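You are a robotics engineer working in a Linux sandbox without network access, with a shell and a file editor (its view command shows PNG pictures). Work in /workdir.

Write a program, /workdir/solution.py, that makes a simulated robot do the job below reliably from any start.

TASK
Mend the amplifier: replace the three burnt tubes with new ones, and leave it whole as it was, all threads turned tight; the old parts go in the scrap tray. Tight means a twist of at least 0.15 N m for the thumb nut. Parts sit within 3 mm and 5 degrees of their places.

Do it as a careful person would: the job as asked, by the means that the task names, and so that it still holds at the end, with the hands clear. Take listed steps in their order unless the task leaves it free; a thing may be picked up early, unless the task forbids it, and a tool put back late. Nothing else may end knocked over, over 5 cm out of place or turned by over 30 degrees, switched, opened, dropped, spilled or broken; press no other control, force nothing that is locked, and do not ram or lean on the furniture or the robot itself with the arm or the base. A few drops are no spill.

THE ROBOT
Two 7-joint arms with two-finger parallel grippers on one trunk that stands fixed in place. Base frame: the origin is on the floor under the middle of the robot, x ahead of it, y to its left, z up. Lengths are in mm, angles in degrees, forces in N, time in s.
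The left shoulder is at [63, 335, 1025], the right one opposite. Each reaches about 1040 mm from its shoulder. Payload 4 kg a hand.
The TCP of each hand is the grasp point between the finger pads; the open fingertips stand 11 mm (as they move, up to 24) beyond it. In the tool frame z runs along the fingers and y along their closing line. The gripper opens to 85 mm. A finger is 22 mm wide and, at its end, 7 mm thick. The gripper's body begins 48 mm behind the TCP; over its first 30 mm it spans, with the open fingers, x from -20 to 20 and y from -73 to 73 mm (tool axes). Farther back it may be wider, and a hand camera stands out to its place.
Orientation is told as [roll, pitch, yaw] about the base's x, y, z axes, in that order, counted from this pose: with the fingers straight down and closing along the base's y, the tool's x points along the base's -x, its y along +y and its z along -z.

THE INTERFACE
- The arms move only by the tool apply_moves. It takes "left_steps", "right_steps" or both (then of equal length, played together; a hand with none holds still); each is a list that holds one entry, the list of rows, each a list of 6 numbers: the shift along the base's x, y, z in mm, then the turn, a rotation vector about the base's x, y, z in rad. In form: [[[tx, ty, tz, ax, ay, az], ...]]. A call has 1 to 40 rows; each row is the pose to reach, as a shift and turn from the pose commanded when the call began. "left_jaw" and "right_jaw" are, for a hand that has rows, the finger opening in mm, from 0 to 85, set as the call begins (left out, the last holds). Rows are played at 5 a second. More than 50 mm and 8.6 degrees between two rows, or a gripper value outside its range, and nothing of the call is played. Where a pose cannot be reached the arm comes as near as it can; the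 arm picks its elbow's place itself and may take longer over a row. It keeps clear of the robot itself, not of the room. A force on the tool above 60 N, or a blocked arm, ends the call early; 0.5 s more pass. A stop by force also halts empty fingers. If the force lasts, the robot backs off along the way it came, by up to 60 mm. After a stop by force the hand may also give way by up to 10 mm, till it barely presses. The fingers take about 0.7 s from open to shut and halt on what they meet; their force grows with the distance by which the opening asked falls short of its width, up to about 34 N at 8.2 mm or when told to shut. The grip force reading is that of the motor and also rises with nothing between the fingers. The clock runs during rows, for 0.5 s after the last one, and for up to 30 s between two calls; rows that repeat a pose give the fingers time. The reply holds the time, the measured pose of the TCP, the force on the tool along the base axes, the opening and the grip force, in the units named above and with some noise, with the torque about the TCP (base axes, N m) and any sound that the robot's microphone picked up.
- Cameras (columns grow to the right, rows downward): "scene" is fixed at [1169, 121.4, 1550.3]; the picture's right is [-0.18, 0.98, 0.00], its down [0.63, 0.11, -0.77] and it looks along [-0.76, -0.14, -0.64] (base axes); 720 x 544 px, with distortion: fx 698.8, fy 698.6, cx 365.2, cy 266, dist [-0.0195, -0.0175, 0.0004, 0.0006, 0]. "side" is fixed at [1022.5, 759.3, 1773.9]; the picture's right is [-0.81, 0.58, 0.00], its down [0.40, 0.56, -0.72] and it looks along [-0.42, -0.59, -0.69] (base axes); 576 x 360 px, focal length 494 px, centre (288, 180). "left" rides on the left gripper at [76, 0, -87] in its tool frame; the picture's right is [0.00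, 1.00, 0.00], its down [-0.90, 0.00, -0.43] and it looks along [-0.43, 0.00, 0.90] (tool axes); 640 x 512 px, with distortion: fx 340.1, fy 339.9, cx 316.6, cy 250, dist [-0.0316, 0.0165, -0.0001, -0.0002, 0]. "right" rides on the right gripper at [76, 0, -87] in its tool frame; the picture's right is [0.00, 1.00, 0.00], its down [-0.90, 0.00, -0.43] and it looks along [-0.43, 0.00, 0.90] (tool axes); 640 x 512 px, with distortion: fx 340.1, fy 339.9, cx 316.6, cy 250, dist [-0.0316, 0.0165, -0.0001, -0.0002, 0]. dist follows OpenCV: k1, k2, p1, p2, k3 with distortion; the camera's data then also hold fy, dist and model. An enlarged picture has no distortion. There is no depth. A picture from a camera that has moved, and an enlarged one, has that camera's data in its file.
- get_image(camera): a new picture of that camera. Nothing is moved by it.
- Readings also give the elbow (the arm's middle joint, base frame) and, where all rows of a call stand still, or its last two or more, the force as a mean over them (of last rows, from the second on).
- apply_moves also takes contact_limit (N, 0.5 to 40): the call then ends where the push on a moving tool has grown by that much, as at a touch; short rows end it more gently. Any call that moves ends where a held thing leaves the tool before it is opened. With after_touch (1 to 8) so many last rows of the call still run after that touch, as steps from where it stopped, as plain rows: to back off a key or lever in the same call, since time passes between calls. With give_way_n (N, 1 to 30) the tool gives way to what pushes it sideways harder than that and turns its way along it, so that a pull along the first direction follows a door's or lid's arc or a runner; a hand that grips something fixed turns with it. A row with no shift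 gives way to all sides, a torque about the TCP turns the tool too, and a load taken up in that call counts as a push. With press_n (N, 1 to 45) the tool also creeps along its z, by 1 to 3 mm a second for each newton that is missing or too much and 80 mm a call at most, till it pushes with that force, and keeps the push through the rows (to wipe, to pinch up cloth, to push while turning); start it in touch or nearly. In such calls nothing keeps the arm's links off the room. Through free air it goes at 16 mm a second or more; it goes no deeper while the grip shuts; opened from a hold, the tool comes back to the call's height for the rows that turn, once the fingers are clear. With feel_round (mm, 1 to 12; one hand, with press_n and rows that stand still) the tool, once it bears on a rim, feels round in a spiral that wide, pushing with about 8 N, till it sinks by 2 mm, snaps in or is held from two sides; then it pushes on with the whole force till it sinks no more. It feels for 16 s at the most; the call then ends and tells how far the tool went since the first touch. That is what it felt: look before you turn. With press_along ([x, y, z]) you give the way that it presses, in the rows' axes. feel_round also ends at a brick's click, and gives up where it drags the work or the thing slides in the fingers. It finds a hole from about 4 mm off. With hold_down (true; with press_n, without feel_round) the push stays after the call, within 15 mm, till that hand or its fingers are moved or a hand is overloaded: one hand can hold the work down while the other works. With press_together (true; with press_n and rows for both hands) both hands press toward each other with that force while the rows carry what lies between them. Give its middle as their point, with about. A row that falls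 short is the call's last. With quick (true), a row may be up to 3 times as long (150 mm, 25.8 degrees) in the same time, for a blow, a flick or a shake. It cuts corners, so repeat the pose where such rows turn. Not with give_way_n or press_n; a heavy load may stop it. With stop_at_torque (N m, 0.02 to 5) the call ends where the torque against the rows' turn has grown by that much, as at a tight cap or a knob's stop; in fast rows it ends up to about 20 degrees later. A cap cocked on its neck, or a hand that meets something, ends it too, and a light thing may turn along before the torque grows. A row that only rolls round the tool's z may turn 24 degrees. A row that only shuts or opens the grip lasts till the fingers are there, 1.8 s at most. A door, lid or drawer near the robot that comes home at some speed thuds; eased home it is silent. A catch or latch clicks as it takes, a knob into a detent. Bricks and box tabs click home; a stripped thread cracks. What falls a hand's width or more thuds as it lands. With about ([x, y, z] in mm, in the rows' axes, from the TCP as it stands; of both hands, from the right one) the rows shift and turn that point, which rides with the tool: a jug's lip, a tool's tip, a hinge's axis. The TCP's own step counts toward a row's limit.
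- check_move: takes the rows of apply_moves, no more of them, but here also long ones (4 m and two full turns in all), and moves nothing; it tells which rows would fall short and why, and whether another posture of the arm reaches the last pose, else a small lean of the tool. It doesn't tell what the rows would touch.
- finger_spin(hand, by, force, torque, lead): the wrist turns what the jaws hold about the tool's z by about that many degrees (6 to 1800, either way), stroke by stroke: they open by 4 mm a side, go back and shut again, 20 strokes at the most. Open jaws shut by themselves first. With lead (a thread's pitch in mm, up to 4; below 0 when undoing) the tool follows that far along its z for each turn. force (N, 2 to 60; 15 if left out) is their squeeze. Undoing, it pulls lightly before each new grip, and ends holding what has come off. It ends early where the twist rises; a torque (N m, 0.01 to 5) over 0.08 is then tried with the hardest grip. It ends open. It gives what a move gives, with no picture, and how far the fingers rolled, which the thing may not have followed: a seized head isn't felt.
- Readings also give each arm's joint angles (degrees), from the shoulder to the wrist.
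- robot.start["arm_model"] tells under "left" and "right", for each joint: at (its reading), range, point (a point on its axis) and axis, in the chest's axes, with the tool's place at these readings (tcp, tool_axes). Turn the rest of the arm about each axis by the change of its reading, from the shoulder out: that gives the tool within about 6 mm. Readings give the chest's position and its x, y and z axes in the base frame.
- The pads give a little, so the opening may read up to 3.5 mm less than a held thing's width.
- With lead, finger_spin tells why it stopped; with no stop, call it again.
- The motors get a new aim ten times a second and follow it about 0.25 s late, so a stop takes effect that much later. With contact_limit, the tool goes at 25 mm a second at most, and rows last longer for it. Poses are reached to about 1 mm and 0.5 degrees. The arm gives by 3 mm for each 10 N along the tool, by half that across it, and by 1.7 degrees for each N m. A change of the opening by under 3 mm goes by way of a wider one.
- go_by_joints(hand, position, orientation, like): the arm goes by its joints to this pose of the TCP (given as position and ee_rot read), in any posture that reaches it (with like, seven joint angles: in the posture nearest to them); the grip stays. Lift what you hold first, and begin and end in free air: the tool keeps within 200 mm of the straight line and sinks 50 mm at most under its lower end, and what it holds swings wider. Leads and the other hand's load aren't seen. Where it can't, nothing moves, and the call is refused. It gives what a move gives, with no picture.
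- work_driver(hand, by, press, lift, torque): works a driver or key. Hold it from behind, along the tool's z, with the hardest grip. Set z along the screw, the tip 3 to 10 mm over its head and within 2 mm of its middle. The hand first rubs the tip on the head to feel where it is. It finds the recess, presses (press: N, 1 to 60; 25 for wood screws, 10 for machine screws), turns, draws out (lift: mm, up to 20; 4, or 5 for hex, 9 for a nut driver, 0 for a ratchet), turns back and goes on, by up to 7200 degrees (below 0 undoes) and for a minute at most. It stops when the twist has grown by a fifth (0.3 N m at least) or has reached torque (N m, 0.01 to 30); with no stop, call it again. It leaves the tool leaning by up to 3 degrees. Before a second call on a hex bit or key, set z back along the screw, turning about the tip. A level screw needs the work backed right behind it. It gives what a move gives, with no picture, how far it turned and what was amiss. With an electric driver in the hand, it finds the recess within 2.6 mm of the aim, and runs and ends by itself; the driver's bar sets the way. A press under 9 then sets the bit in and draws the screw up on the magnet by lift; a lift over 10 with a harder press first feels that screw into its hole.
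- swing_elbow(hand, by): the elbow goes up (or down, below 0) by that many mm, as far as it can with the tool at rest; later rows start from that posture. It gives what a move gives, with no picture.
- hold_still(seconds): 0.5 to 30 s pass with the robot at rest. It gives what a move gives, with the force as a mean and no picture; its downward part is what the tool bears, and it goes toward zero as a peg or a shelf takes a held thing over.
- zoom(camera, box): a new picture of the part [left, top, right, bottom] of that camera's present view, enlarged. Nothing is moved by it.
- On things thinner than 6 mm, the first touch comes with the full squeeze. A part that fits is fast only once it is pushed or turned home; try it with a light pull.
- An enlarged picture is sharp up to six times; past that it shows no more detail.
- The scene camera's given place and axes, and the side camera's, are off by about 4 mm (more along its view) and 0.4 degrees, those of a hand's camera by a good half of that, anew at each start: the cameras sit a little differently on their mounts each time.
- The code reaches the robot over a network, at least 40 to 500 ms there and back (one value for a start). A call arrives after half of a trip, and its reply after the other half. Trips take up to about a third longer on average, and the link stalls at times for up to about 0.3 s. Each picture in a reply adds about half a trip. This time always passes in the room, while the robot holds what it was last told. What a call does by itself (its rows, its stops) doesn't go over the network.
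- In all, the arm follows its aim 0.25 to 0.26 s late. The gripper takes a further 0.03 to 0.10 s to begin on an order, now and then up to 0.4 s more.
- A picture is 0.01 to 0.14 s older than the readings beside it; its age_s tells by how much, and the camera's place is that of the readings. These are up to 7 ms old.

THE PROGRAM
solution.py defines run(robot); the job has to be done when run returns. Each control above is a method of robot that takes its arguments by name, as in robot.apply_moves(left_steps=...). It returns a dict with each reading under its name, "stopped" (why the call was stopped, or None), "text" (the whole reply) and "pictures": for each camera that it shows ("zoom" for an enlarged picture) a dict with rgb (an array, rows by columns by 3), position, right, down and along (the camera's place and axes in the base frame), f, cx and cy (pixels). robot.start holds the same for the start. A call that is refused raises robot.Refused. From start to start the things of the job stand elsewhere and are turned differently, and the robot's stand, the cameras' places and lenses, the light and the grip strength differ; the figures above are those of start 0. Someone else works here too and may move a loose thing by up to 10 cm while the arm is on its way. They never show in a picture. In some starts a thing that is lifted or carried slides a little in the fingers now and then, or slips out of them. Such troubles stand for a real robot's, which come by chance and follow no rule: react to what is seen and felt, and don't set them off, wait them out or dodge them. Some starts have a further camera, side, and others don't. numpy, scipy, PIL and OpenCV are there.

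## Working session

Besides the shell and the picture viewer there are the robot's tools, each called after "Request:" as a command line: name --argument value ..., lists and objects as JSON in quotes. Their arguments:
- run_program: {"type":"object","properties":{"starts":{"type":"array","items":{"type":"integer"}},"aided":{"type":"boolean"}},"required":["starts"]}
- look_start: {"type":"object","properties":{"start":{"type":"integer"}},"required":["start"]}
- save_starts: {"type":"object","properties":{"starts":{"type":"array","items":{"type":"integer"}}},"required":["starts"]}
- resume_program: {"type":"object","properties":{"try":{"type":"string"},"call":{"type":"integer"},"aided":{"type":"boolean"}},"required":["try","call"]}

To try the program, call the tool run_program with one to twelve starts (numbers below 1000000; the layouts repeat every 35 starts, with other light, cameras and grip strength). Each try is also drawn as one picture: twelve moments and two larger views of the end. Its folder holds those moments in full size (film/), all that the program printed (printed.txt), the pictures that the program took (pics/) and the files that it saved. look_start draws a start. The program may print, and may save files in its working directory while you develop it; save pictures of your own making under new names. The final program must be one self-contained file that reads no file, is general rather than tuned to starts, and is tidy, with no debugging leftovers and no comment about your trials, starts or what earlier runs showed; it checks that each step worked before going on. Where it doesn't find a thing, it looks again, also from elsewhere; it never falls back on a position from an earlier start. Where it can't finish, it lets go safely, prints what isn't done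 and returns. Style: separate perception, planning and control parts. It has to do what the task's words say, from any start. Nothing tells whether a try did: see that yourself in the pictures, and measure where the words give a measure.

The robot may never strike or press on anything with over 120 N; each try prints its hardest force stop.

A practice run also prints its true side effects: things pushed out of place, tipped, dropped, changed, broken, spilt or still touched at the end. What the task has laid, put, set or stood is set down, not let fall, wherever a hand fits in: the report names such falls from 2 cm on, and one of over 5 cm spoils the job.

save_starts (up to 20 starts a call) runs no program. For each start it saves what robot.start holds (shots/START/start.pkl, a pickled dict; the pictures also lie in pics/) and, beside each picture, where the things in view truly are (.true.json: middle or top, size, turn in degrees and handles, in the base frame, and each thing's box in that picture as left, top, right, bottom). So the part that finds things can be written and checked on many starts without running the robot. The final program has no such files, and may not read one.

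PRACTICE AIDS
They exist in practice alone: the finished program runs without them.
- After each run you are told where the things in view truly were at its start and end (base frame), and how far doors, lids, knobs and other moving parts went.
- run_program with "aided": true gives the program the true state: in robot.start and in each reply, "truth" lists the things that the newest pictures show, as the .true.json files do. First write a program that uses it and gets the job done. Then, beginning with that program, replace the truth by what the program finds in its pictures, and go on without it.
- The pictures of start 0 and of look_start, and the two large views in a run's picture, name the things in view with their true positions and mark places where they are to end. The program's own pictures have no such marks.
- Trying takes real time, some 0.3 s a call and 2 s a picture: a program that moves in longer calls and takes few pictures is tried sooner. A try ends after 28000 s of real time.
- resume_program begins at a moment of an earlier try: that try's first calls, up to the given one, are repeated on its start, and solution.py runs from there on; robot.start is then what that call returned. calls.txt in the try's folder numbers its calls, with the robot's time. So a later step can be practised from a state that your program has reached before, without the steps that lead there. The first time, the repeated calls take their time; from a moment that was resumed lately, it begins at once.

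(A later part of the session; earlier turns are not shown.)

```bash
cd /workdir && ls -la . src dev && cat src/00_head.py src/10_shapes.py
```

```text
.:
total 2444
drwxr-xr-x  9 agent agent    4096 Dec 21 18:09 .
drwxr-xr-x 22 root  root     4096 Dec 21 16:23 ..
drwxr-xr-x  2 agent agent    4096 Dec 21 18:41 __pycache__
drwxr-xr-x  2 agent agent    4096 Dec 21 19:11 dev
-rw-r--r--  1 agent agent 1763556 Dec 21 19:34 m.png
-rw-r--r--  1 agent agent  668015 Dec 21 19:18 m2.png
-rw-r--r--  1 agent agent     796 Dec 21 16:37 mont.py
drwxr-xr-x  2 agent agent    4096 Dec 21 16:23 pics
drwxr-xr-x 40 agent agent    4096 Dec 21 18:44 runs
drwxr-xr-x 42 agent agent    4096 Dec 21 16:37 shots
-rw-r--r--  1 agent agent   19962 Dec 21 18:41 solution.py
drwxr-xr-x  2 agent agent    4096 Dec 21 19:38 src
drwxr-xr-x  3 agent agent    4096 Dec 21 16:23 start0
-rw-r--r--  1 agent agent     800 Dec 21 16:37 summ.py

dev:
total 120
drwxr-xr-x 2 agent agent  4096 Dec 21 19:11 .
drwxr-xr-x 9 agent agent  4096 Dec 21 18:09 ..
-rw-r--r-- 1 agent agent  5062 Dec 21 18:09 aid.py
-rw-r--r-- 1 agent agent  2691 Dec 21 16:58 base.py
-rw-r--r-- 1 agent agent  2580 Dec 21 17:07 c1.py
-rw-r--r-- 1 agent agent  3197 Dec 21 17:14 c2.py
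-rw-r--r-- 1 agent agent  2292 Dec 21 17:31 c3.py
-rw-r--r-- 1 agent agent  2426 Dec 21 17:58 c4.py
-rw-r--r-- 1 agent agent  8216 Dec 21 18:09 c5.py
-rw-r--r-- 1 agent agent  2518 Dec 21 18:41 c6.py
-rw-r--r-- 1 agent agent 10445 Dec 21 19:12 cal.pkl
-rw-r--r-- 1 agent agent   921 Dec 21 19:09 cal.py
-rw-r--r-- 1 agent agent  1009 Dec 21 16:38 e1.py
-rw-r--r-- 1 agent agent  1092 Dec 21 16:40 e2.py
-rw-r--r-- 1 agent agent   383 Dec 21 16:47 e3.py
-rw-r--r-- 1 agent agent  1816 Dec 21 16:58 e4.py
-rw-r--r-- 1 agent agent  1347 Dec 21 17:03 e5.py
-rw-r--r-- 1 agent agent   635 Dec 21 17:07 k1.py
-rw-r--r-- 1 agent agent  4187 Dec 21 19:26 lab.py
-rw-r--r-- 1 agent agent  1054 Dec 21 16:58 m1.py
-rw-r--r-- 1 agent agent   622 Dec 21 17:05 m2.py
-rw-r--r-- 1 agent agent   893 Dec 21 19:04 m3.py
-rw-r--r-- 1 agent agent  1066 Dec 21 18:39 s1.py
-rw-r--r-- 1 agent agent  2195 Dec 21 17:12 util.py

src:
total 68
drwxr-xr-x 2 agent agent  4096 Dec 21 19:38 .
drwxr-xr-x 9 agent agent  4096 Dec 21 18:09 ..
-rw-r--r-- 1 agent agent  3131 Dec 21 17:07 00_head.py
-rw-r--r-- 1 agent agent 11980 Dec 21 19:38 10_shapes.py
-rw-r--r-- 1 agent agent 13254 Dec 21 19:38 20_view.py
-rw-r--r-- 1 agent agent  6180 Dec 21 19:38 22_search.py
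-rw-r--r-- 1 agent agent  7332 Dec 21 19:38 24_find.py
-rw-r--r-- 1 agent agent  3723 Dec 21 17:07 40_kin.py
-rw-r--r-- 1 agent agent  5528 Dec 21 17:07 50_hand.py
"""Mend a tube amplifier with a two-armed robot.

The thumb nut and the tube guard come off, the three burnt tubes go to the scrap tray, the new
tubes go into their sockets, and guard and nut go back on. Lengths are in mm, angles in degrees.

The file has five parts: geometry, the shapes of the parts, perception, planning and control.
"""
import cv2
import numpy as np
from scipy import ndimage, optimize
from scipy.spatial.transform import Rotation

# ======================================================================================
# Geometry
# ======================================================================================

UP = np.array([0.0, 0.0, 1.0])
TOOL_DOWN = np.diag([-1.0, 1.0, -1.0])


def unit(v):
    v = np.asarray(v, float)
    return v / np.maximum(np.linalg.norm(v, axis=-1, keepdims=True), 1e-12)


def spin(axis, degrees):
    return Rotation.from_rotvec(unit(axis) * np.radians(degrees)).as_matrix()


def yawed(degrees):
    return spin(UP, degrees)


def heading(degrees):
    return np.array([np.cos(np.radians(degrees)), np.sin(np.radians(degrees)), 0.0])


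def bearing(v):
    return float(np.degrees(np.arctan2(v[1], v[0])))


def wrapped(degrees):
    return (degrees + 180.0) % 360.0 - 180.0


def angle_between(a, b):
    return float(np.degrees(np.arccos(np.clip(unit(a) @ unit(b), -1.0, 1.0))))


def rotvec(rotation):
    return Rotation.from_matrix(rotation).as_rotvec()


def from_rotvec(v):
    return Rotation.from_rotvec(v).as_matrix()


def turn_onto(a, b):
    """The smallest rotation that takes direction a to direction b."""
    return spin(np.cross(a, b) + 1e-12, angle_between(a, b))


def tool_axes(yaw, lean=0.0):
    """Tool axes at this yaw. A positive lean points the fingers ahead and lowers the camera."""
    return yawed(yaw) @ spin([0, 1, 0], -lean) @ TOOL_DOWN


class Pose:
    """A place and a rotation; a @ b chains two poses."""

    def __init__(self, p, R=None):
        self.p = np.array(p, float)
        self.R = np.eye(3) if R is None else np.array(R, float)

    def __matmul__(self, other):
        return Pose(self.p + self.R @ other.p, self.R @ other.R)

    def inverse(self):
        return Pose(-self.R.T @ self.p, self.R.T)

    def point(self, local):
        return np.asarray(local, float) @ self.R.T + self.p

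    def local(self, point):
        return (np.asarray(point, float) - self.p) @ self.R

    def shifted(self, shift):
        return Pose(self.p + shift, self.R)

    def raised(self, height):
        return self.shifted(UP * height)

    def at_height(self, z):
        return self.raised(z - self.p[2])

    def toward(self, other, share):
        return Pose(self.p + (other.p - self.p) * share,
                    from_rotvec(rotvec(other.R @ self.R.T) * share) @ self.R)

    def gap(self, other):
        """Distance and angle to another pose."""
        return (float(np.linalg.norm(other.p - self.p)),
                float(np.degrees(np.linalg.norm(rotvec(other.R @ self.R.T)))))

    @property
    def axis(self):
        return self.R[:, 2]

    @property
    def yaw(self):
        return bearing(self.R[:, 0])



# ======================================================================================
# Shapes of the parts
# ======================================================================================
# An edge is a row of seven numbers: a point, the edge's direction there, and a weight.

def line(a, b, weight=1.0, spacing=2.0):
    a, b = np.array(a, float), np.array(b, float)
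    count = max(2, int(np.linalg.norm(b - a) / spacing))
    points = a + (b - a) * ((np.arange(count) + 0.5) / count)[:, None]
    return np.column_stack([points, np.tile(np.r_[unit(b - a), weight], (count, 1))])


def ring(radius, z, centre=(0.0, 0.0), weight=1.0, spacing=1.5):
    t = np.linspace(0, 2 * np.pi, max(12, int(2 * np.pi * radius / spacing)), endpoint=False)
    return np.column_stack([centre[0] + radius * np.cos(t), centre[1] + radius * np.sin(t), z + 0 * t,
                            -np.sin(t), np.cos(t), 0 * t, weight + 0 * t])


def frame(x0, x1, y0, y1, z, corner=0.0, weight=1.0, spacing=2.0):
    """The four sides of a level rectangle, without its corners."""
    return np.vstack([line([x, y0 + corner, z], [x, y1 - corner, z], weight, spacing) for x in (x0, x1)]
                     + [line([x0 + corner, y, z], [x1 - corner, y, z], weight, spacing) for y in (y0, y1)])


NO_EDGES = np.zeros((0, 7))


class Box:
    def __init__(self, x, y, z):
        self.low, self.high = np.sort(np.array([x, y, z], float)).T
        self.opaque = True

    def distance(self, points):
        over = np.maximum(self.low - points, points - self.high)
        return np.linalg.norm(np.maximum(over, 0), axis=-1) + np.minimum(over.max(axis=-1), 0)

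    def silhouette(self, eye):
        return NO_EDGES

    def corners(self):
        return np.array(np.meshgrid(*zip(self.low, self.high))).reshape(3, -1).T

    def skin(self, spacing):
        """Points all over the surface."""
        ticks = [np.linspace(a, b, int(np.ceil((b - a) / spacing)) + 1) for a, b in zip(self.low, self.high)]
        points = np.array(np.meshgrid(*ticks)).reshape(3, -1).T
        return points[self.distance(points) > -1e-6]


class Turned:
    """A convex body of revolution about an upright axis; its profile lists (z, radius) from below."""

    def __init__(self, profile, centre=(0.0, 0.0), weight=0.0, opaque=True):
        self.heights, self.radii = np.array(profile, float).T
        self.centre, self.weight, self.opaque = np.array(centre, float), weight, opaque

    def distance(self, points):
        z = points[..., 2]
        side = np.hypot(points[..., 0] - self.centre[0], points[..., 1] - self.centre[1])
        side = side - np.interp(z, self.heights, self.radii)
        end = np.maximum(self.heights[0] - z, z - self.heights[-1])
        return np.hypot(np.maximum(side, 0), np.maximum(end, 0)) + np.minimum(np.maximum(side, end), 0)

    def silhouette(self, eye):
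        """Where the sight lines from the eye graze the side."""
        if not self.weight:
            return NO_EDGES
        z = np.arange(self.heights[0] + 0.5, self.heights[-1] - 0.25, 1.0)
        r = np.interp(z, self.heights, self.radii)
        slope = (np.interp(z + 0.25, self.heights, self.radii) - np.interp(z - 0.25, self.heights, self.radii)) / 0.5
        offset = eye[:2] - self.centre
        cosine = (r + slope * (eye[2] - z)) / max(np.hypot(*offset), 1e-6)
        z, r, slope, cosine = (np.tile(v[np.abs(cosine) < 1], 2) for v in (z, r, slope, cosine))
        turn = np.arctan2(offset[1], offset[0]) + np.arccos(cosine) * np.repeat([1, -1], len(z) // 2)
        points = np.column_stack([self.centre[0] + r * np.cos(turn), self.centre[1] + r * np.sin(turn), z])
        normals = np.column_stack([np.cos(turn), np.sin(turn), -slope])
        sight = unit(points - eye)
        weights = self.weight * np.sqrt(1 - sight[:, 2] ** 2) / 1.5
        return np.column_stack([points, unit(np.cross(normals, sight)), weights])

    def skin(self, spacing):
        levels = np.linspace(self.heights[0], self.heights[-1], int(np.ceil(np.ptp(self.heights) / spacing)) + 1)
        rings = [(np.interp(z, self.heights, self.radii), z) for z in levels]
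        rings += [(r, z) for z, full in zip(self.heights[[0, -1]], self.radii[[0, -1]])
                  for r in np.arange(full - spacing, 0, -spacing)]
        return np.vstack([ring(r, z, self.centre, spacing=spacing)[:, :3] for r, z in rings])


class Shape:
    """A thing in its own axes: solids, and the edges that are drawn on it."""

    SIGHT_STEPS = np.r_[np.arange(1.2, 16, 1.2), np.arange(16, 130, 3.0)]

    def __init__(self, name, solids, edges, round_about_z=False):
        self.name, self.solids, self.edges, self.round = name, solids, np.vstack(edges), round_about_z
        self.kind, self.plans, self.skins = None, {}, {}
        skin = self.skin(12.0)
        self.low, self.high = skin.min(axis=0), skin.max(axis=0)
        self.middle = (self.low + self.high) / 2
        self.extent = np.linalg.norm(skin - self.middle, axis=1).max()

    def distance(self, points):
        return np.min([solid.distance(points) for solid in self.solids], axis=0)

    def skin(self, spacing):
        if spacing not in self.skins:
            self.skins[spacing] = np.vstack([solid.skin(spacing) for solid in self.solids])
        return self.skins[spacing]

    def hides(self, points, eye):
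        """Which of the points this shape hides from the eye."""
        probes = points[:, None] + unit(eye - points)[:, None] * self.SIGHT_STEPS[:, None]
        inside = np.zeros(probes.shape[:2], bool)
        near = np.all((probes > self.low) & (probes < self.high), axis=-1)
        if near.any():
            inside[near] = np.min([s.distance(probes[near]) for s in self.solids if s.opaque], axis=0) < -0.3
        return inside.any(axis=1)

    def outline(self, eye):
        edges = np.vstack([self.edges] + [solid.silhouette(eye) for solid in self.solids])
        return edges[~self.hides(edges[:, :3], eye)]

    def plan(self, rest):
        """The edges as seen from above, each weighted by the share of slanted views that show it."""
        up = rest.R[2]
        key = tuple(np.round(up, 3))
        if key not in self.plans:
            edges = np.vstack([self.edges] + [solid.silhouette(self.middle + 900 * up) for solid in self.solids])
            eyes = [self.middle + (400 * UP + 180 * heading(yaw)) @ rest.R for yaw in range(0, 360, 60)]
            edges[:, 6] *= np.mean([~self.hides(edges[:, :3], eye) for eye in eyes], axis=0)
            self.plans[key] = edges[edges[:, 6] > 0]
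        return self.plans[key]


def gripper(opening):
    """The hand and wrist in the tool's axes, as boxes."""
    half, tip = opening / 2, float(np.interp(opening, [35, 50, 85], [24, 21, 11]))
    link = float(np.interp(opening, [50, 85], [66, 73]))
    boxes = [Box((-38, 38), (-38, 38), (-140, -82)), Box((-20, 20), (-40, 40), (-82, -49)),
             Box((-54, -30), (-19, 19), (-118, -82)), Box((30, 97), (-14, 14), (-116, -81)),
             Box((-50, 82), (-50, 50), (-230, -135))]
    for side in (-1, 1):
        boxes += [Box((-11, 11), (side * half, side * (half + 7)), (tip - 38, tip)),
                  Box((-7.5, 7.5), (side * (half + 7), side * (half + 13)), (tip - 38, tip - 6)),
                  Box((-14, 14), (side * max(half - 4, 0), side * (half + 30)), (tip - 56, tip - 38)),
                  Box((-19.5, 19.5), (side * min(half, 18), side * link), (-82, tip - 56))]
    return boxes


CHASSIS_LEVEL, SEAT_LEVEL, TRANSFORMER_LEVEL, GUARD_LEVEL = 50.0, 52.5, 97.5, 144.0
PREAMP_SOCKETS, POWER_SOCKET, RECTIFIER_SOCKET = (-82.0, -40.0), 36.0, 82.0

GUARD = Shape("guard", [Box((-26, 26), (-128, 128), (-3, 0)), Box((-26, -24), (-128, 128), (-11, -3)),
                        Box((24, 26), (-128, 128), (-11, -3))],
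              [frame(-26, 26, -128, 128, 0, 2, 0.5, 3.0)]
              + [ring(8.75, 0, (0, side * u)) for u in (36, 60, 84) for side in (-1, 1)])

NUT = Shape("thumb nut", [Turned([(0, 8.2), (4, 8.2)]), Turned([(4, 11.8), (13.4, 11.8)], weight=1.0)],
            [ring(11.7, 13.4, spacing=1.0), ring(3.3, 13.5, spacing=1.0), ring(11.8, 4, weight=0.5, spacing=1.0)], True)

TRAY_FLOOR = 4.0
TRAY = Shape("scrap tray", [Box((-75, 75), (-85, 85), (0, TRAY_FLOOR))]
             + [Box((side * 71, side * 75), (-85, 85), (0, 30)) for side in (-1, 1)]
             + [Box((-75, 75), (side * 81, side * 85), (0, 30)) for side in (-1, 1)],
             [frame(-74.5, 74.5, -84.5, 84.5, 29.8, 12, spacing=3.0)])


def socket(centre, level, large):
    """The solid and the two rims of a tube socket that stands on this level."""
    top, outer, inner = (level + 12.7, 17.0, 9.75) if large else (level + 8.8, 12.25, 7.0)
    return Turned([(level, outer), (top, outer)], centre), np.vstack([ring(outer, top, centre), ring(inner, top, centre)])


def holder_shape():
    solids, rims = zip(*[socket((10, u), 13.6, u >= 0) for u in (-58, 0, 58)])
    return Shape("tube holder", [Box((-37.5, 37.5), (-85, 85), (0, 14)), *solids],
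                 [*rims, frame(-35, -16.5, -83.5, 83.5, 14.2, spacing=3.0)])


def amplifier_shape():
    """The origin lies on the bench under the stud; x runs to the back and y along the row of tubes."""
    solids, edges = map(list, zip(*[socket((0, u), CHASSIS_LEVEL, u > 0) for u in (*PREAMP_SOCKETS, POWER_SOCKET, RECTIFIER_SOCKET)]))
    solids += [Box((-40.5, 99.5), (-123, 123), (0, CHASSIS_LEVEL)), Box((-56, -40), (-104, -76), (10, 40))]
    edges += [line([x, -120, CHASSIS_LEVEL], [x, 120, CHASSIS_LEVEL], 0.5, 3.0) for x in (-40.5, 99.5)]
    for u, top in ((-115, 152), (0, 160), (115, 152)):
        solids += [Turned([(CHASSIS_LEVEL, 5), (140, 5)], (0, u)), Turned([(140, 3), (top - 1, 3), (top, 2)], (0, u), 1.0)]
    for side in (-1, 1):
        solids += [Box((-43, 102), (side * 123, side * 135), (0, 52)), Box((49, 93), (side * 52, side * 116), (50, 98))]
        edges += [line([-38, side * 123, 51], [97, side * 123, 51], 0.5, 3.0)]
        edges += [frame(49.5, 92.5, *sorted((side * 52.5, side * 115.5)), 97.8, 5, 0.3, 3.0)]
    return Shape("amplifier", solids, edges)


HOLDER, AMPLIFIER = holder_shape(), amplifier_shape()


class TubeKind:
    """One type of tube, new and burnt. Heights count from the tips of the pins; pairs are (z, radius)."""

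    def __init__(self, name, pins, base, mica, anode, cap):
        self.name, self.length, self.radius = name, cap[-1][0], cap[0][1]
        glass = [(base[-1][0] if base else pins[0], self.radius), cap[0]]
        common = [Turned([(0, pins[1]), pins], opaque=False), Turned(cap, weight=1.0)]
        common += [Turned(base, weight=1.0)] if base else []
        rims = [(base[0], 0.3), (base[1], 0.7)] if base else [(glass[0], 0.5)]
        rims += [(cap[0], 0.7)]
        inside = [Turned([(mica[0] - 0.7, mica[1]), mica]), Turned([(mica[0], anode), (cap[0][0], anode)], weight=0.6)]
        self.new = self._shape("new", common + inside + [Turned(glass, weight=0.3, opaque=False)],
                               rims + [(mica, 1.0), ((mica[0] + 0.6, anode), 0.5), (cap[-2], 1.0)])
        self.burnt = self._shape("burnt", common + [Turned(glass, weight=1.0)], rims + [(cap[-2], 0.3)])

    def _shape(self, state, solids, rims):
        shape = Shape(f"{state} {self.name}", solids, [ring(r, z, weight=w, spacing=1.0) for (z, r), w in rims], True)
        shape.kind = self
        return shape


RECTIFIER = TubeKind("rectifier tube", (9.0, 9.0), [(10.5, 15.9), (26.8, 16.0)], (31.6, 12.25), 8.2,
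                     [(62.0, 14.3), (70.0, 14.2), (74.7, 11.5), (78.3, 3.0)])
POWER = TubeKind("power tube", (9.0, 9.0), [(10.5, 14.9), (26.5, 15.0)], (31.5, 11.5), 7.7,
                 [(58.1, 13.5), (66.0, 13.3), (70.8, 10.8), (74.3, 3.0)])
PREAMP, SOUND_PREAMP = (TubeKind(name, (8.2, 6.0), [], (12.0, 8.8), 5.8, [(37.0, 10.4), (45.0, 10.3), (49.5, 8.2), (52.3, 2.0)])
                        for name in ("preamp tube", "second preamp tube"))
KINDS = (RECTIFIER, POWER, PREAMP)
```

```bash
cd /workdir && cat src/20_view.py src/22_search.py
```

```text
# ======================================================================================
# Perception
# ======================================================================================

CAMERA_ON_TOOL = Pose([76.0, 0.0, -87.0], np.array([[0, 1, 0], [-0.9024, 0, -0.431], [-0.431, 0, 0.9024]]).T)


def sample(image, uv):
    """The image's values at these pixel places; zero outside."""
    flat = np.asarray(uv, np.float32).reshape(-1, 2)
    rows = max(1, -(-len(flat) // 4096))
    padded = np.zeros((rows * 4096 if rows > 1 else max(len(flat), 1), 2), np.float32)
    padded[:len(flat)] = flat
    values = cv2.remap(image, padded.reshape(rows, -1, 2), None, cv2.INTER_LINEAR, borderMode=cv2.BORDER_CONSTANT)
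    return values.reshape(-1, *image.shape[2:])[:len(flat)].reshape(np.shape(uv)[:-1] + image.shape[2:])


def tint(rgb):
    """Brightness, warmth (red over blue) and greenness of colours."""
    red, green, blue = np.moveaxis(np.asarray(rgb, np.float32), -1, 0)
    total = red + blue + 10
    return (red + green + blue) / 3, (red - blue) / total, (green - (red + blue) / 2) / total


class Mount:
    """What is learnt about a hand's camera: how it sits, and how the bench's wood looks to it."""

    def __init__(self):
        self.error, self.bias, self.wood = Pose([0, 0, 0]), np.zeros(3), None

    def learn_wood(self, colours):
        bright, warm, green = tint(colours)
        bands = [(np.abs(bright - level) < 10) & (warm > 0.15) for level in range(30, 250, 15)]
        self.wood = np.array([[np.median(v[band]) for v in (bright, warm, green)] for band in bands if band.sum() > 30]).T

    def against_wood(self, colours):
        """Warmth as a share of the wood's, and greenness beyond the wood's, at the same brightness."""
        bright, warm, green = tint(colours)
        return warm / np.interp(bright, self.wood[0], self.wood[1]), green - np.interp(bright, self.wood[0], self.wood[2])

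    def woodiness(self, colours):
        warm, green = self.against_wood(colours)
        return np.exp(-((warm - 1) / 0.35) ** 4 - (green / 0.035) ** 4).astype(np.float32)


class View:
    """A picture of a hand's camera."""

    def __init__(self, picture, mount, opening):
        self.rgb = np.asarray(picture["rgb"])
        self.given = Pose(picture["position"], np.array([picture[k] for k in ("right", "down", "along")], float).T)
        self.mount, self.opening = mount, opening
        self.f = np.array([picture["f"], picture.get("fy", picture["f"])], float)
        self.centre = np.array([picture["cx"], picture["cy"]], float) - 0.5
        self.bend = np.array(picture.get("dist", np.zeros(5)), float)
        self.cache = {}

    @property
    def camera(self):
        return self.given.shifted(self.mount.bias) @ self.mount.error

    @property
    def tool(self):
        return self.given.shifted(self.mount.bias) @ CAMERA_ON_TOOL.inverse()

    def project(self, points):
        local = self.camera.local(points)
        depth = np.maximum(local[..., 2], 1e-3)
        xy = np.clip(local[..., :2] / depth[..., None], -3, 3)
        square = np.minimum((xy ** 2).sum(axis=-1, keepdims=True), 2.0)
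        return self.centre + self.f * xy * (1 + self.bend[0] * square + self.bend[1] * square ** 2), depth

    def clear(self):
        """One where the picture shows the room, zero on the hand itself and at the picture's edge."""
        if "clear" not in self.cache:
            mask = np.ones(self.rgb.shape[:2], np.float32)
            for box in gripper(self.opening):
                corners = np.maximum(Box(*zip(box.low - 1.0, box.high + 1.0)).corners(), [-99, -99, -80])
                if box.high[2] > -70:
                    uv = self.project(self.tool.point(corners))[0]
                    cv2.fillConvexPoly(mask, cv2.convexHull(np.round(uv).astype(np.int32)), 0.0)
            mask[[0, -1]] = mask[:, [0, -1]] = 0
            self.cache["clear"] = cv2.erode(mask, np.ones((5, 5)))
        return self.cache["clear"]

    def sees(self, points):
        return sample(self.clear(), self.project(points)[0]) > 0.99

    def colours(self, points):
        return sample(self.rgb, self.project(points)[0]).astype(float)

    def edge_field(self, blur):
        """For each pixel the edge's strength (0 to 1) as a vector at twice the angle of its normal."""
        blur = 2.0 ** (round(2 * np.log2(max(blur, 0.7))) / 2)
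        if blur not in self.cache:
            image = cv2.GaussianBlur(self.rgb.astype(np.float32), (0, 0), blur)
            contrast = blur / (cv2.GaussianBlur(image.mean(axis=2), (0, 0), blur) + 50.0)
            gx, gy = (cv2.Scharr(image, cv2.CV_32F, *order, scale=1 / 32) for order in ((1, 0), (0, 1)))
            field = np.dstack([(gx * gx - gy * gy).mean(axis=2), (2 * gx * gy).mean(axis=2)])
            field *= contrast[..., None] ** 2 * self.clear()[..., None]
            self.cache[blur] = field / np.sqrt(np.linalg.norm(field, axis=2, keepdims=True) + 1e-12)
        return self.cache[blur]

    def release(self):
        self.cache.clear()

    def meets(self, points, tangents, blur):
        """For each point, how clearly the picture has an edge of that direction within blur mm."""
        uv, depth = self.project(points)
        along = unit(self.project(points + 0.1 * tangents)[0] - uv)
        field = sample(self.edge_field(blur * self.f[0] / np.median(depth)), uv)
        size = np.linalg.norm(field, axis=-1) + 1e-9
        agree = (field[..., 0] * (along[..., 1] ** 2 - along[..., 0] ** 2) - 2 * field[..., 1] * along[..., 0] * along[..., 1]) / size
        return np.clip(agree, 0, 1) ** 3 * size / (size + 3 * FAINT_EDGE)

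    def trace(self, edges, reach):
        """Look across each edge for the picture's edge. Gives the way looked, the distance and the trust."""
        points, tangents = edges[:, :3], edges[:, 3:6]
        uv, depth = self.project(points)
        across = unit(np.cross(tangents, points - self.camera.p))
        normal = unit(self.project(points + 0.1 * tangents)[0] - uv)[:, ::-1] * [-1, 1]
        scale = ((self.project(points + 0.1 * across)[0] - uv) * normal).sum(axis=1) / 0.1
        pixel = float(np.median(1 / np.abs(scale)))
        width = max(reach / pixel, 1.5)
        step = width / 4
        offsets = np.arange(-8, 9) * step
        field = sample(self.edge_field(max(0.6 * step, 0.12 / pixel)), uv[:, None] + normal[:, None] * offsets[:, None])
        doubled = np.column_stack([normal[:, 0] ** 2 - normal[:, 1] ** 2, 2 * normal[:, 0] * normal[:, 1]])
        size = np.linalg.norm(field, axis=2) + 1e-9
        agree = np.clip((field * doubled[:, None]).sum(axis=2) / size, 0, 1)
        before, here, after = size[:, :-2], size[:, 1:-1], size[:, 2:]
        place = offsets[1:-1] + step * np.clip((after - before) / (2 * np.maximum(2 * here - before - after, 1e-9)), -1, 1)
        odds = ((here >= before) & (here > after)) * here ** 2 / (here ** 2 + FAINT_EDGE ** 2) * agree[:, 1:-1] ** 3
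        odds = odds * np.exp(-2 * (place / width) ** 2)
        best = np.argmax(odds * np.sqrt(here), axis=1)[:, None]
        trust, distance = (np.take_along_axis(v, best, axis=1)[:, 0] for v in (odds, place / scale[:, None]))
        return across, distance, trust, 0.25 + 0.6 * pixel


FAINT_EDGE = 0.015


class Thing:
    """A shape at a pose; support is the share of its outline that the pictures showed."""

    def __init__(self, shape, pose, support=0.0):
        self.shape, self.pose, self.support = shape, pose, support

    @property
    def middle(self):
        return self.pose.point(self.shape.middle)

    @property
    def tilt(self):
        return angle_between(self.pose.axis, UP)

    def skin(self, spacing=8.0):
        return self.pose.point(self.shape.skin(spacing))

    def distance(self, points, limit=15.0):
        """Distance of points from the surface, as far as the limit."""
        local = self.pose.local(points)
        near = np.all((local > self.shape.low - limit) & (local < self.shape.high + limit), axis=-1)
        distances = np.full(near.shape, limit)
        if near.any():
            distances[near] = np.minimum(self.shape.distance(local[near]), limit)
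        return distances

    def overlaps(self, other):
        """Whether the two cannot both be where they are believed to be."""
        core = self.pose.point(self.shape.middle + 0.6 * (self.shape.skin(8.0) - self.shape.middle))
        return np.mean(other.distance(core) < 0) > 0.12

    def outline(self, view, others=()):
        """The edges that this view can see, in the thing's own axes."""
        edges = self.shape.outline(self.pose.local(view.camera.p))
        edges = edges[view.sees(self.pose.point(edges[:, :3]))]
        return edges[~hidden(self.pose.point(edges[:, :3]), view.camera.p, others)]


def hidden(points, eye, things):
    """Which of the points lie behind one of the things, seen from the eye."""
    behind = np.zeros(len(points), bool)
    rays = unit(eye - points)
    for thing in things:
        offset = thing.middle - points
        nearest = np.clip((offset * rays).sum(axis=1), 0, Shape.SIGHT_STEPS[-1])
        near = ~behind & (np.linalg.norm(offset - rays * nearest[:, None], axis=1) < thing.shape.extent)
        if near.any():
            behind[near] = thing.shape.hides(thing.pose.local(points[near]), thing.pose.local(eye))
    return behind


def placed(edges, pose):
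    return np.column_stack([pose.point(edges[:, :3]), edges[:, 3:6] @ pose.R.T, edges[:, 6]])


def nudged(pose, twist, hinge):
    """The pose shifted and turned by a twist that is told in the hinge's axes."""
    return hinge @ Pose(twist[:3], from_rotvec(twist[3:])) @ hinge.inverse() @ pose


def lever(points, across, hinge):
    """How far each point moves along its direction for each part of a twist about the hinge."""
    return np.column_stack([across @ hinge.R, np.cross(points - hinge.p, across) @ hinge.R])


ON_LEVEL = (30, 30, 0, 0, 0, 30)
MOUNT_SPREAD = np.array([1.5, 1.5, 4.0, *np.radians([0.2, 0.2, 0.2])])


def fit(thing, views, spread=ON_LEVEL, reaches=(6, 4, 2.5, 1.5, 1, 1), hinge=None, others=(), mount=None):
    """Move a thing till its outline lies on the pictures' edges.

    spread tells how far it may shift and turn along the hinge's axes. With a mount, the place of
    that camera is solved for too.
    """
    hinge = hinge or Pose(thing.middle)
    spread = np.r_[spread[:3], np.radians(spread[3:]), MOUNT_SPREAD * (mount is not None)]
    state = np.zeros(12)
    if mount:
        state[6:] = np.r_[mount.error.p, rotvec(mount.error.R)] / MOUNT_SPREAD
    found = Thing(thing.shape, thing.pose)
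    for count, reach in enumerate(reaches):
        if count % 3 == 0:
            outlines = [(view, found.outline(view, others)) for view in views]
            outlines = [(view, edges) for view, edges in outlines if len(edges) >= 8]
        if not outlines:
            return found
        rows = []
        for view, edges in outlines:
            edges = placed(edges, found.pose)
            across, distance, trust, noise = view.trace(edges, reach)
            moved = Pose(hinge.point(state[:3] * spread[:3]), hinge.R)
            slopes = np.column_stack([lever(edges[:, :3], across, moved), -lever(edges[:, :3], across, view.camera)])
            rows.append(np.column_stack([slopes * spread, distance, trust, edges[:, 6], noise + 0 * trust]))
        rows = np.vstack(rows)
        slopes, (distance, trust, weight, noise) = rows[:, :12], rows[:, 12:].T
        step, width = np.zeros(12), np.hypot(noise, reach / 2)
        for _ in range(4):
            firm = 0.1 * trust * weight / noise ** 2 / (1 + ((distance - slopes @ step) / width) ** 2)
            step = np.linalg.solve((slopes.T * firm) @ slopes + np.eye(12), slopes.T @ (firm * distance) - state)
            width = np.maximum(0.6 * width, noise)
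        state += step
        found = Thing(thing.shape, nudged(thing.pose, (state * spread)[:6], hinge), trust @ weight / (weight.sum() + 30))
        if mount:
            mount.error = Pose((state * spread)[6:9], from_rotvec((state * spread)[9:]))
    return found


def sweep(thing, views, hinge, ticks, others=(), count=4, blur=0.7):
    """Try a lattice of shifts and turns about the hinge; gives the few that suit the pictures best."""
    twists = np.stack(np.meshgrid(*[np.atleast_1d(t) for t in ticks], indexing="ij"), axis=-1).astype(float)
    flat = twists.reshape(-1, 6)
    flat[:, 3:] = np.radians(flat[:, 3:])
    turns, scores = hinge.R @ from_rotvec(flat[:, 3:]), np.zeros(len(flat))
    for view in views:
        edges = placed(thing.outline(view, others), hinge.inverse() @ thing.pose)
        edges = edges[::1 + len(edges) // 160]
        if len(edges):
            points = np.einsum("kij,nj->kni", turns, edges[:, :3]) + hinge.point(flat[:, None, :3])
            scores += view.meets(points, np.einsum("kij,nj->kni", turns, edges[:, 3:6]), blur) @ edges[:, 6]
    peaks = np.flatnonzero(ndimage.maximum_filter(scores.reshape(twists.shape[:-1]), 3).ravel() == scores)
    return [Thing(thing.shape, nudged(thing.pose, flat[k], hinge)) for k in peaks[np.argsort(-scores[peaks])[:count]]]


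def best_of(things):
    return max(things, key=lambda thing: thing.support, default=None)


class Floorplan:
    """The pictures laid onto level planes. An edge adds up over the views at its true height alone."""

    CELL, LEVEL_STEP, COARSE = 2.0, 4.0, 4

    def __init__(self, views, low, high, others=()):
        self.views, self.others, self.low = views, others, np.array(low[:2], float)
        self.size = (np.ceil((np.array(high[:2]) - self.low) / self.CELL / self.COARSE) * self.COARSE).astype(int)
        self.fields, self.shown, self.soft = {}, {}, {}

    def lattice(self, z, every):
        ticks = [self.low[i] + self.CELL * (np.arange(0, self.size[i], every) + (every - 1) / 2) for i in (0, 1)]
        x, y = np.meshgrid(*ticks, indexing="ij")
        return np.stack([x, y, z + 0 * x], axis=-1)

    def warp(self, view, z):
        """One view's picture on the plane at height z, and where it is valid."""
        uv = view.project(self.lattice(z, self.COARSE))[0]
        uv = cv2.resize(uv.astype(np.float32), tuple(self.size[::-1]))
        if view not in self.soft:
            blur = max(0.5, 0.45 * self.CELL * view.f[0] / max(view.camera.p[2] - z, 100.0))
            self.soft[view] = cv2.GaussianBlur(view.rgb, (0, 0), blur)
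        valid = cv2.remap(view.clear(), uv, None, cv2.INTER_LINEAR) > 0.99
        key = (view, round(z / 30))
        if key not in self.shown:
            points = self.lattice(z, self.COARSE)
            shown = (unit(view.camera.p - points)[..., 2] > 0.6) & view.sees(points)
            shown[shown] = ~hidden(points[shown], view.camera.p, self.others)
            self.shown[key] = np.kron(shown, np.ones((self.COARSE, self.COARSE), bool))
        return cv2.remap(self.soft[view], uv, None, cv2.INTER_LINEAR).astype(np.float32), valid & self.shown[key]

    def field(self, level):
        if level not in self.fields:
            total, count = np.zeros((*self.size, 2), np.float32), np.zeros(self.size, np.float32)
            for view in self.views:
                image, valid = self.warp(view, level * self.LEVEL_STEP)
                valid = cv2.erode(valid.astype(np.float32), np.ones((3, 3)))
                gy, gx = (cv2.Scharr(image, cv2.CV_32F, *order, scale=1 / 32) for order in ((1, 0), (0, 1)))
                mean = np.full((1, 3), 1 / 3, np.float32)
                a, b = cv2.transform(gx * gx - gy * gy, mean), cv2.transform(2 * gx * gy, mean)
                gain = valid / (cv2.magnitude(a, b) + (0.04 * (cv2.transform(image, mean) + 50.0)) ** 2)
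                total += np.dstack([a * gain, b * gain])
                count += valid
            self.fields[level] = total / (count[..., None] + 0.7)
        return self.fields[level]

    def wood(self, level):
        """For each cell of a level, how many views show bare wood there, and what share of them."""
        if ("wood", level) not in self.fields:
            total, count = np.zeros(self.size, np.float32), np.zeros(self.size, np.float32)
            for view in self.views:
                image, valid = self.warp(view, level * self.LEVEL_STEP)
                total += view.mount.woodiness(image) * valid
                count += valid
            self.fields["wood", level] = total, (total + 0.15) / (count + 0.3)
        return self.fields["wood", level]

    def standing_out(self, shape, rest):
        """How much more wood there is round the shape than inside it, over each cell."""
        ticks = np.arange(-(shape.extent + 12) // self.CELL, 1) * self.CELL
        x, y = np.meshgrid(*[np.r_[ticks, -ticks[-2::-1]]] * 2, indexing="ij")
        z = rest.point(shape.middle)[2]
        points = rest.local(np.stack([x, y, z + 0 * x], axis=-1))
        core = np.min([solid.distance(points) for solid in shape.solids if solid.opaque], axis=0) < -2.5
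        halo = np.abs(shape.distance(points) - 6) < 3
        return cv2.filter2D(self.wood(round(z / self.LEVEL_STEP))[1], -1, halo / halo.sum() - core / core.sum())

    def score(self, shape, rest):
        """How well the shape's edges are met when it rests like this over each cell."""
        edges = placed(shape.plan(rest), rest)
        edges = edges[np.abs(edges[:, 5]) < 0.7]
        along = unit(edges[:, 3:5])
        doubled = np.column_stack([along[:, 1] ** 2 - along[:, 0] ** 2, -2 * along[:, 0] * along[:, 1]]) * edges[:, 6:]
        levels = np.round(edges[:, 2] / self.LEVEL_STEP).astype(int)
        cells = np.round(edges[:, :2] / self.CELL).astype(int)
        total = np.zeros(self.size, np.float32)
        for level in np.unique(levels):
            here = levels == level
            radius = np.abs(cells[here]).max()
            kernel = np.zeros((2 * radius + 1, 2 * radius + 1, 2), np.float32)
            np.add.at(kernel, tuple((cells[here] + radius).T), doubled[here])
            for k in (0, 1):
                total += cv2.filter2D(self.field(level)[..., k], -1, kernel[..., k], borderType=cv2.BORDER_CONSTANT)
        return total / edges[:, 6].sum()

    def search(self, shape, rests, count, apart=12.0, on_wood=0.0):
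        """The best places for a shape, over all these ways to rest."""
        best, which = np.full(self.size, -1.0), np.zeros(self.size, int)
        for i, rest in enumerate(rests):
            score = self.score(shape, rest) + (on_wood and on_wood * self.standing_out(shape, rest))
            which[score > best] = i
            best = np.maximum(best, score)
        cells = np.argwhere(best == ndimage.maximum_filter(best, int(2 * apart / self.CELL) + 1))
        cells = cells[np.argsort(-best[tuple(cells.T)])[:count]]
        return [Thing(shape, rests[which[i, j]].shifted([*(self.low + self.CELL * np.array([i, j])), 0]), best[i, j])
                for i, j in cells]


def resting(shape, R, z):
    """The shape turned by R, with its middle over the origin and its lowest point at height z."""
    middle = R @ shape.middle
    return Pose([-middle[0], -middle[1], z - (shape.skin(4.0) @ R.T)[:, 2].min()], R)


def upright(shape, z, yaws=(0.0,)):
    return [resting(shape, yawed(yaw), z) for yaw in yaws]


def lying(shape, z, tilt=90.0, step=15.0):
    first = resting(shape, spin([0, 1, 0], tilt), z)
    return [Pose([0, 0, 0], yawed(yaw)) @ first for yaw in np.arange(0, 360, step)]
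```

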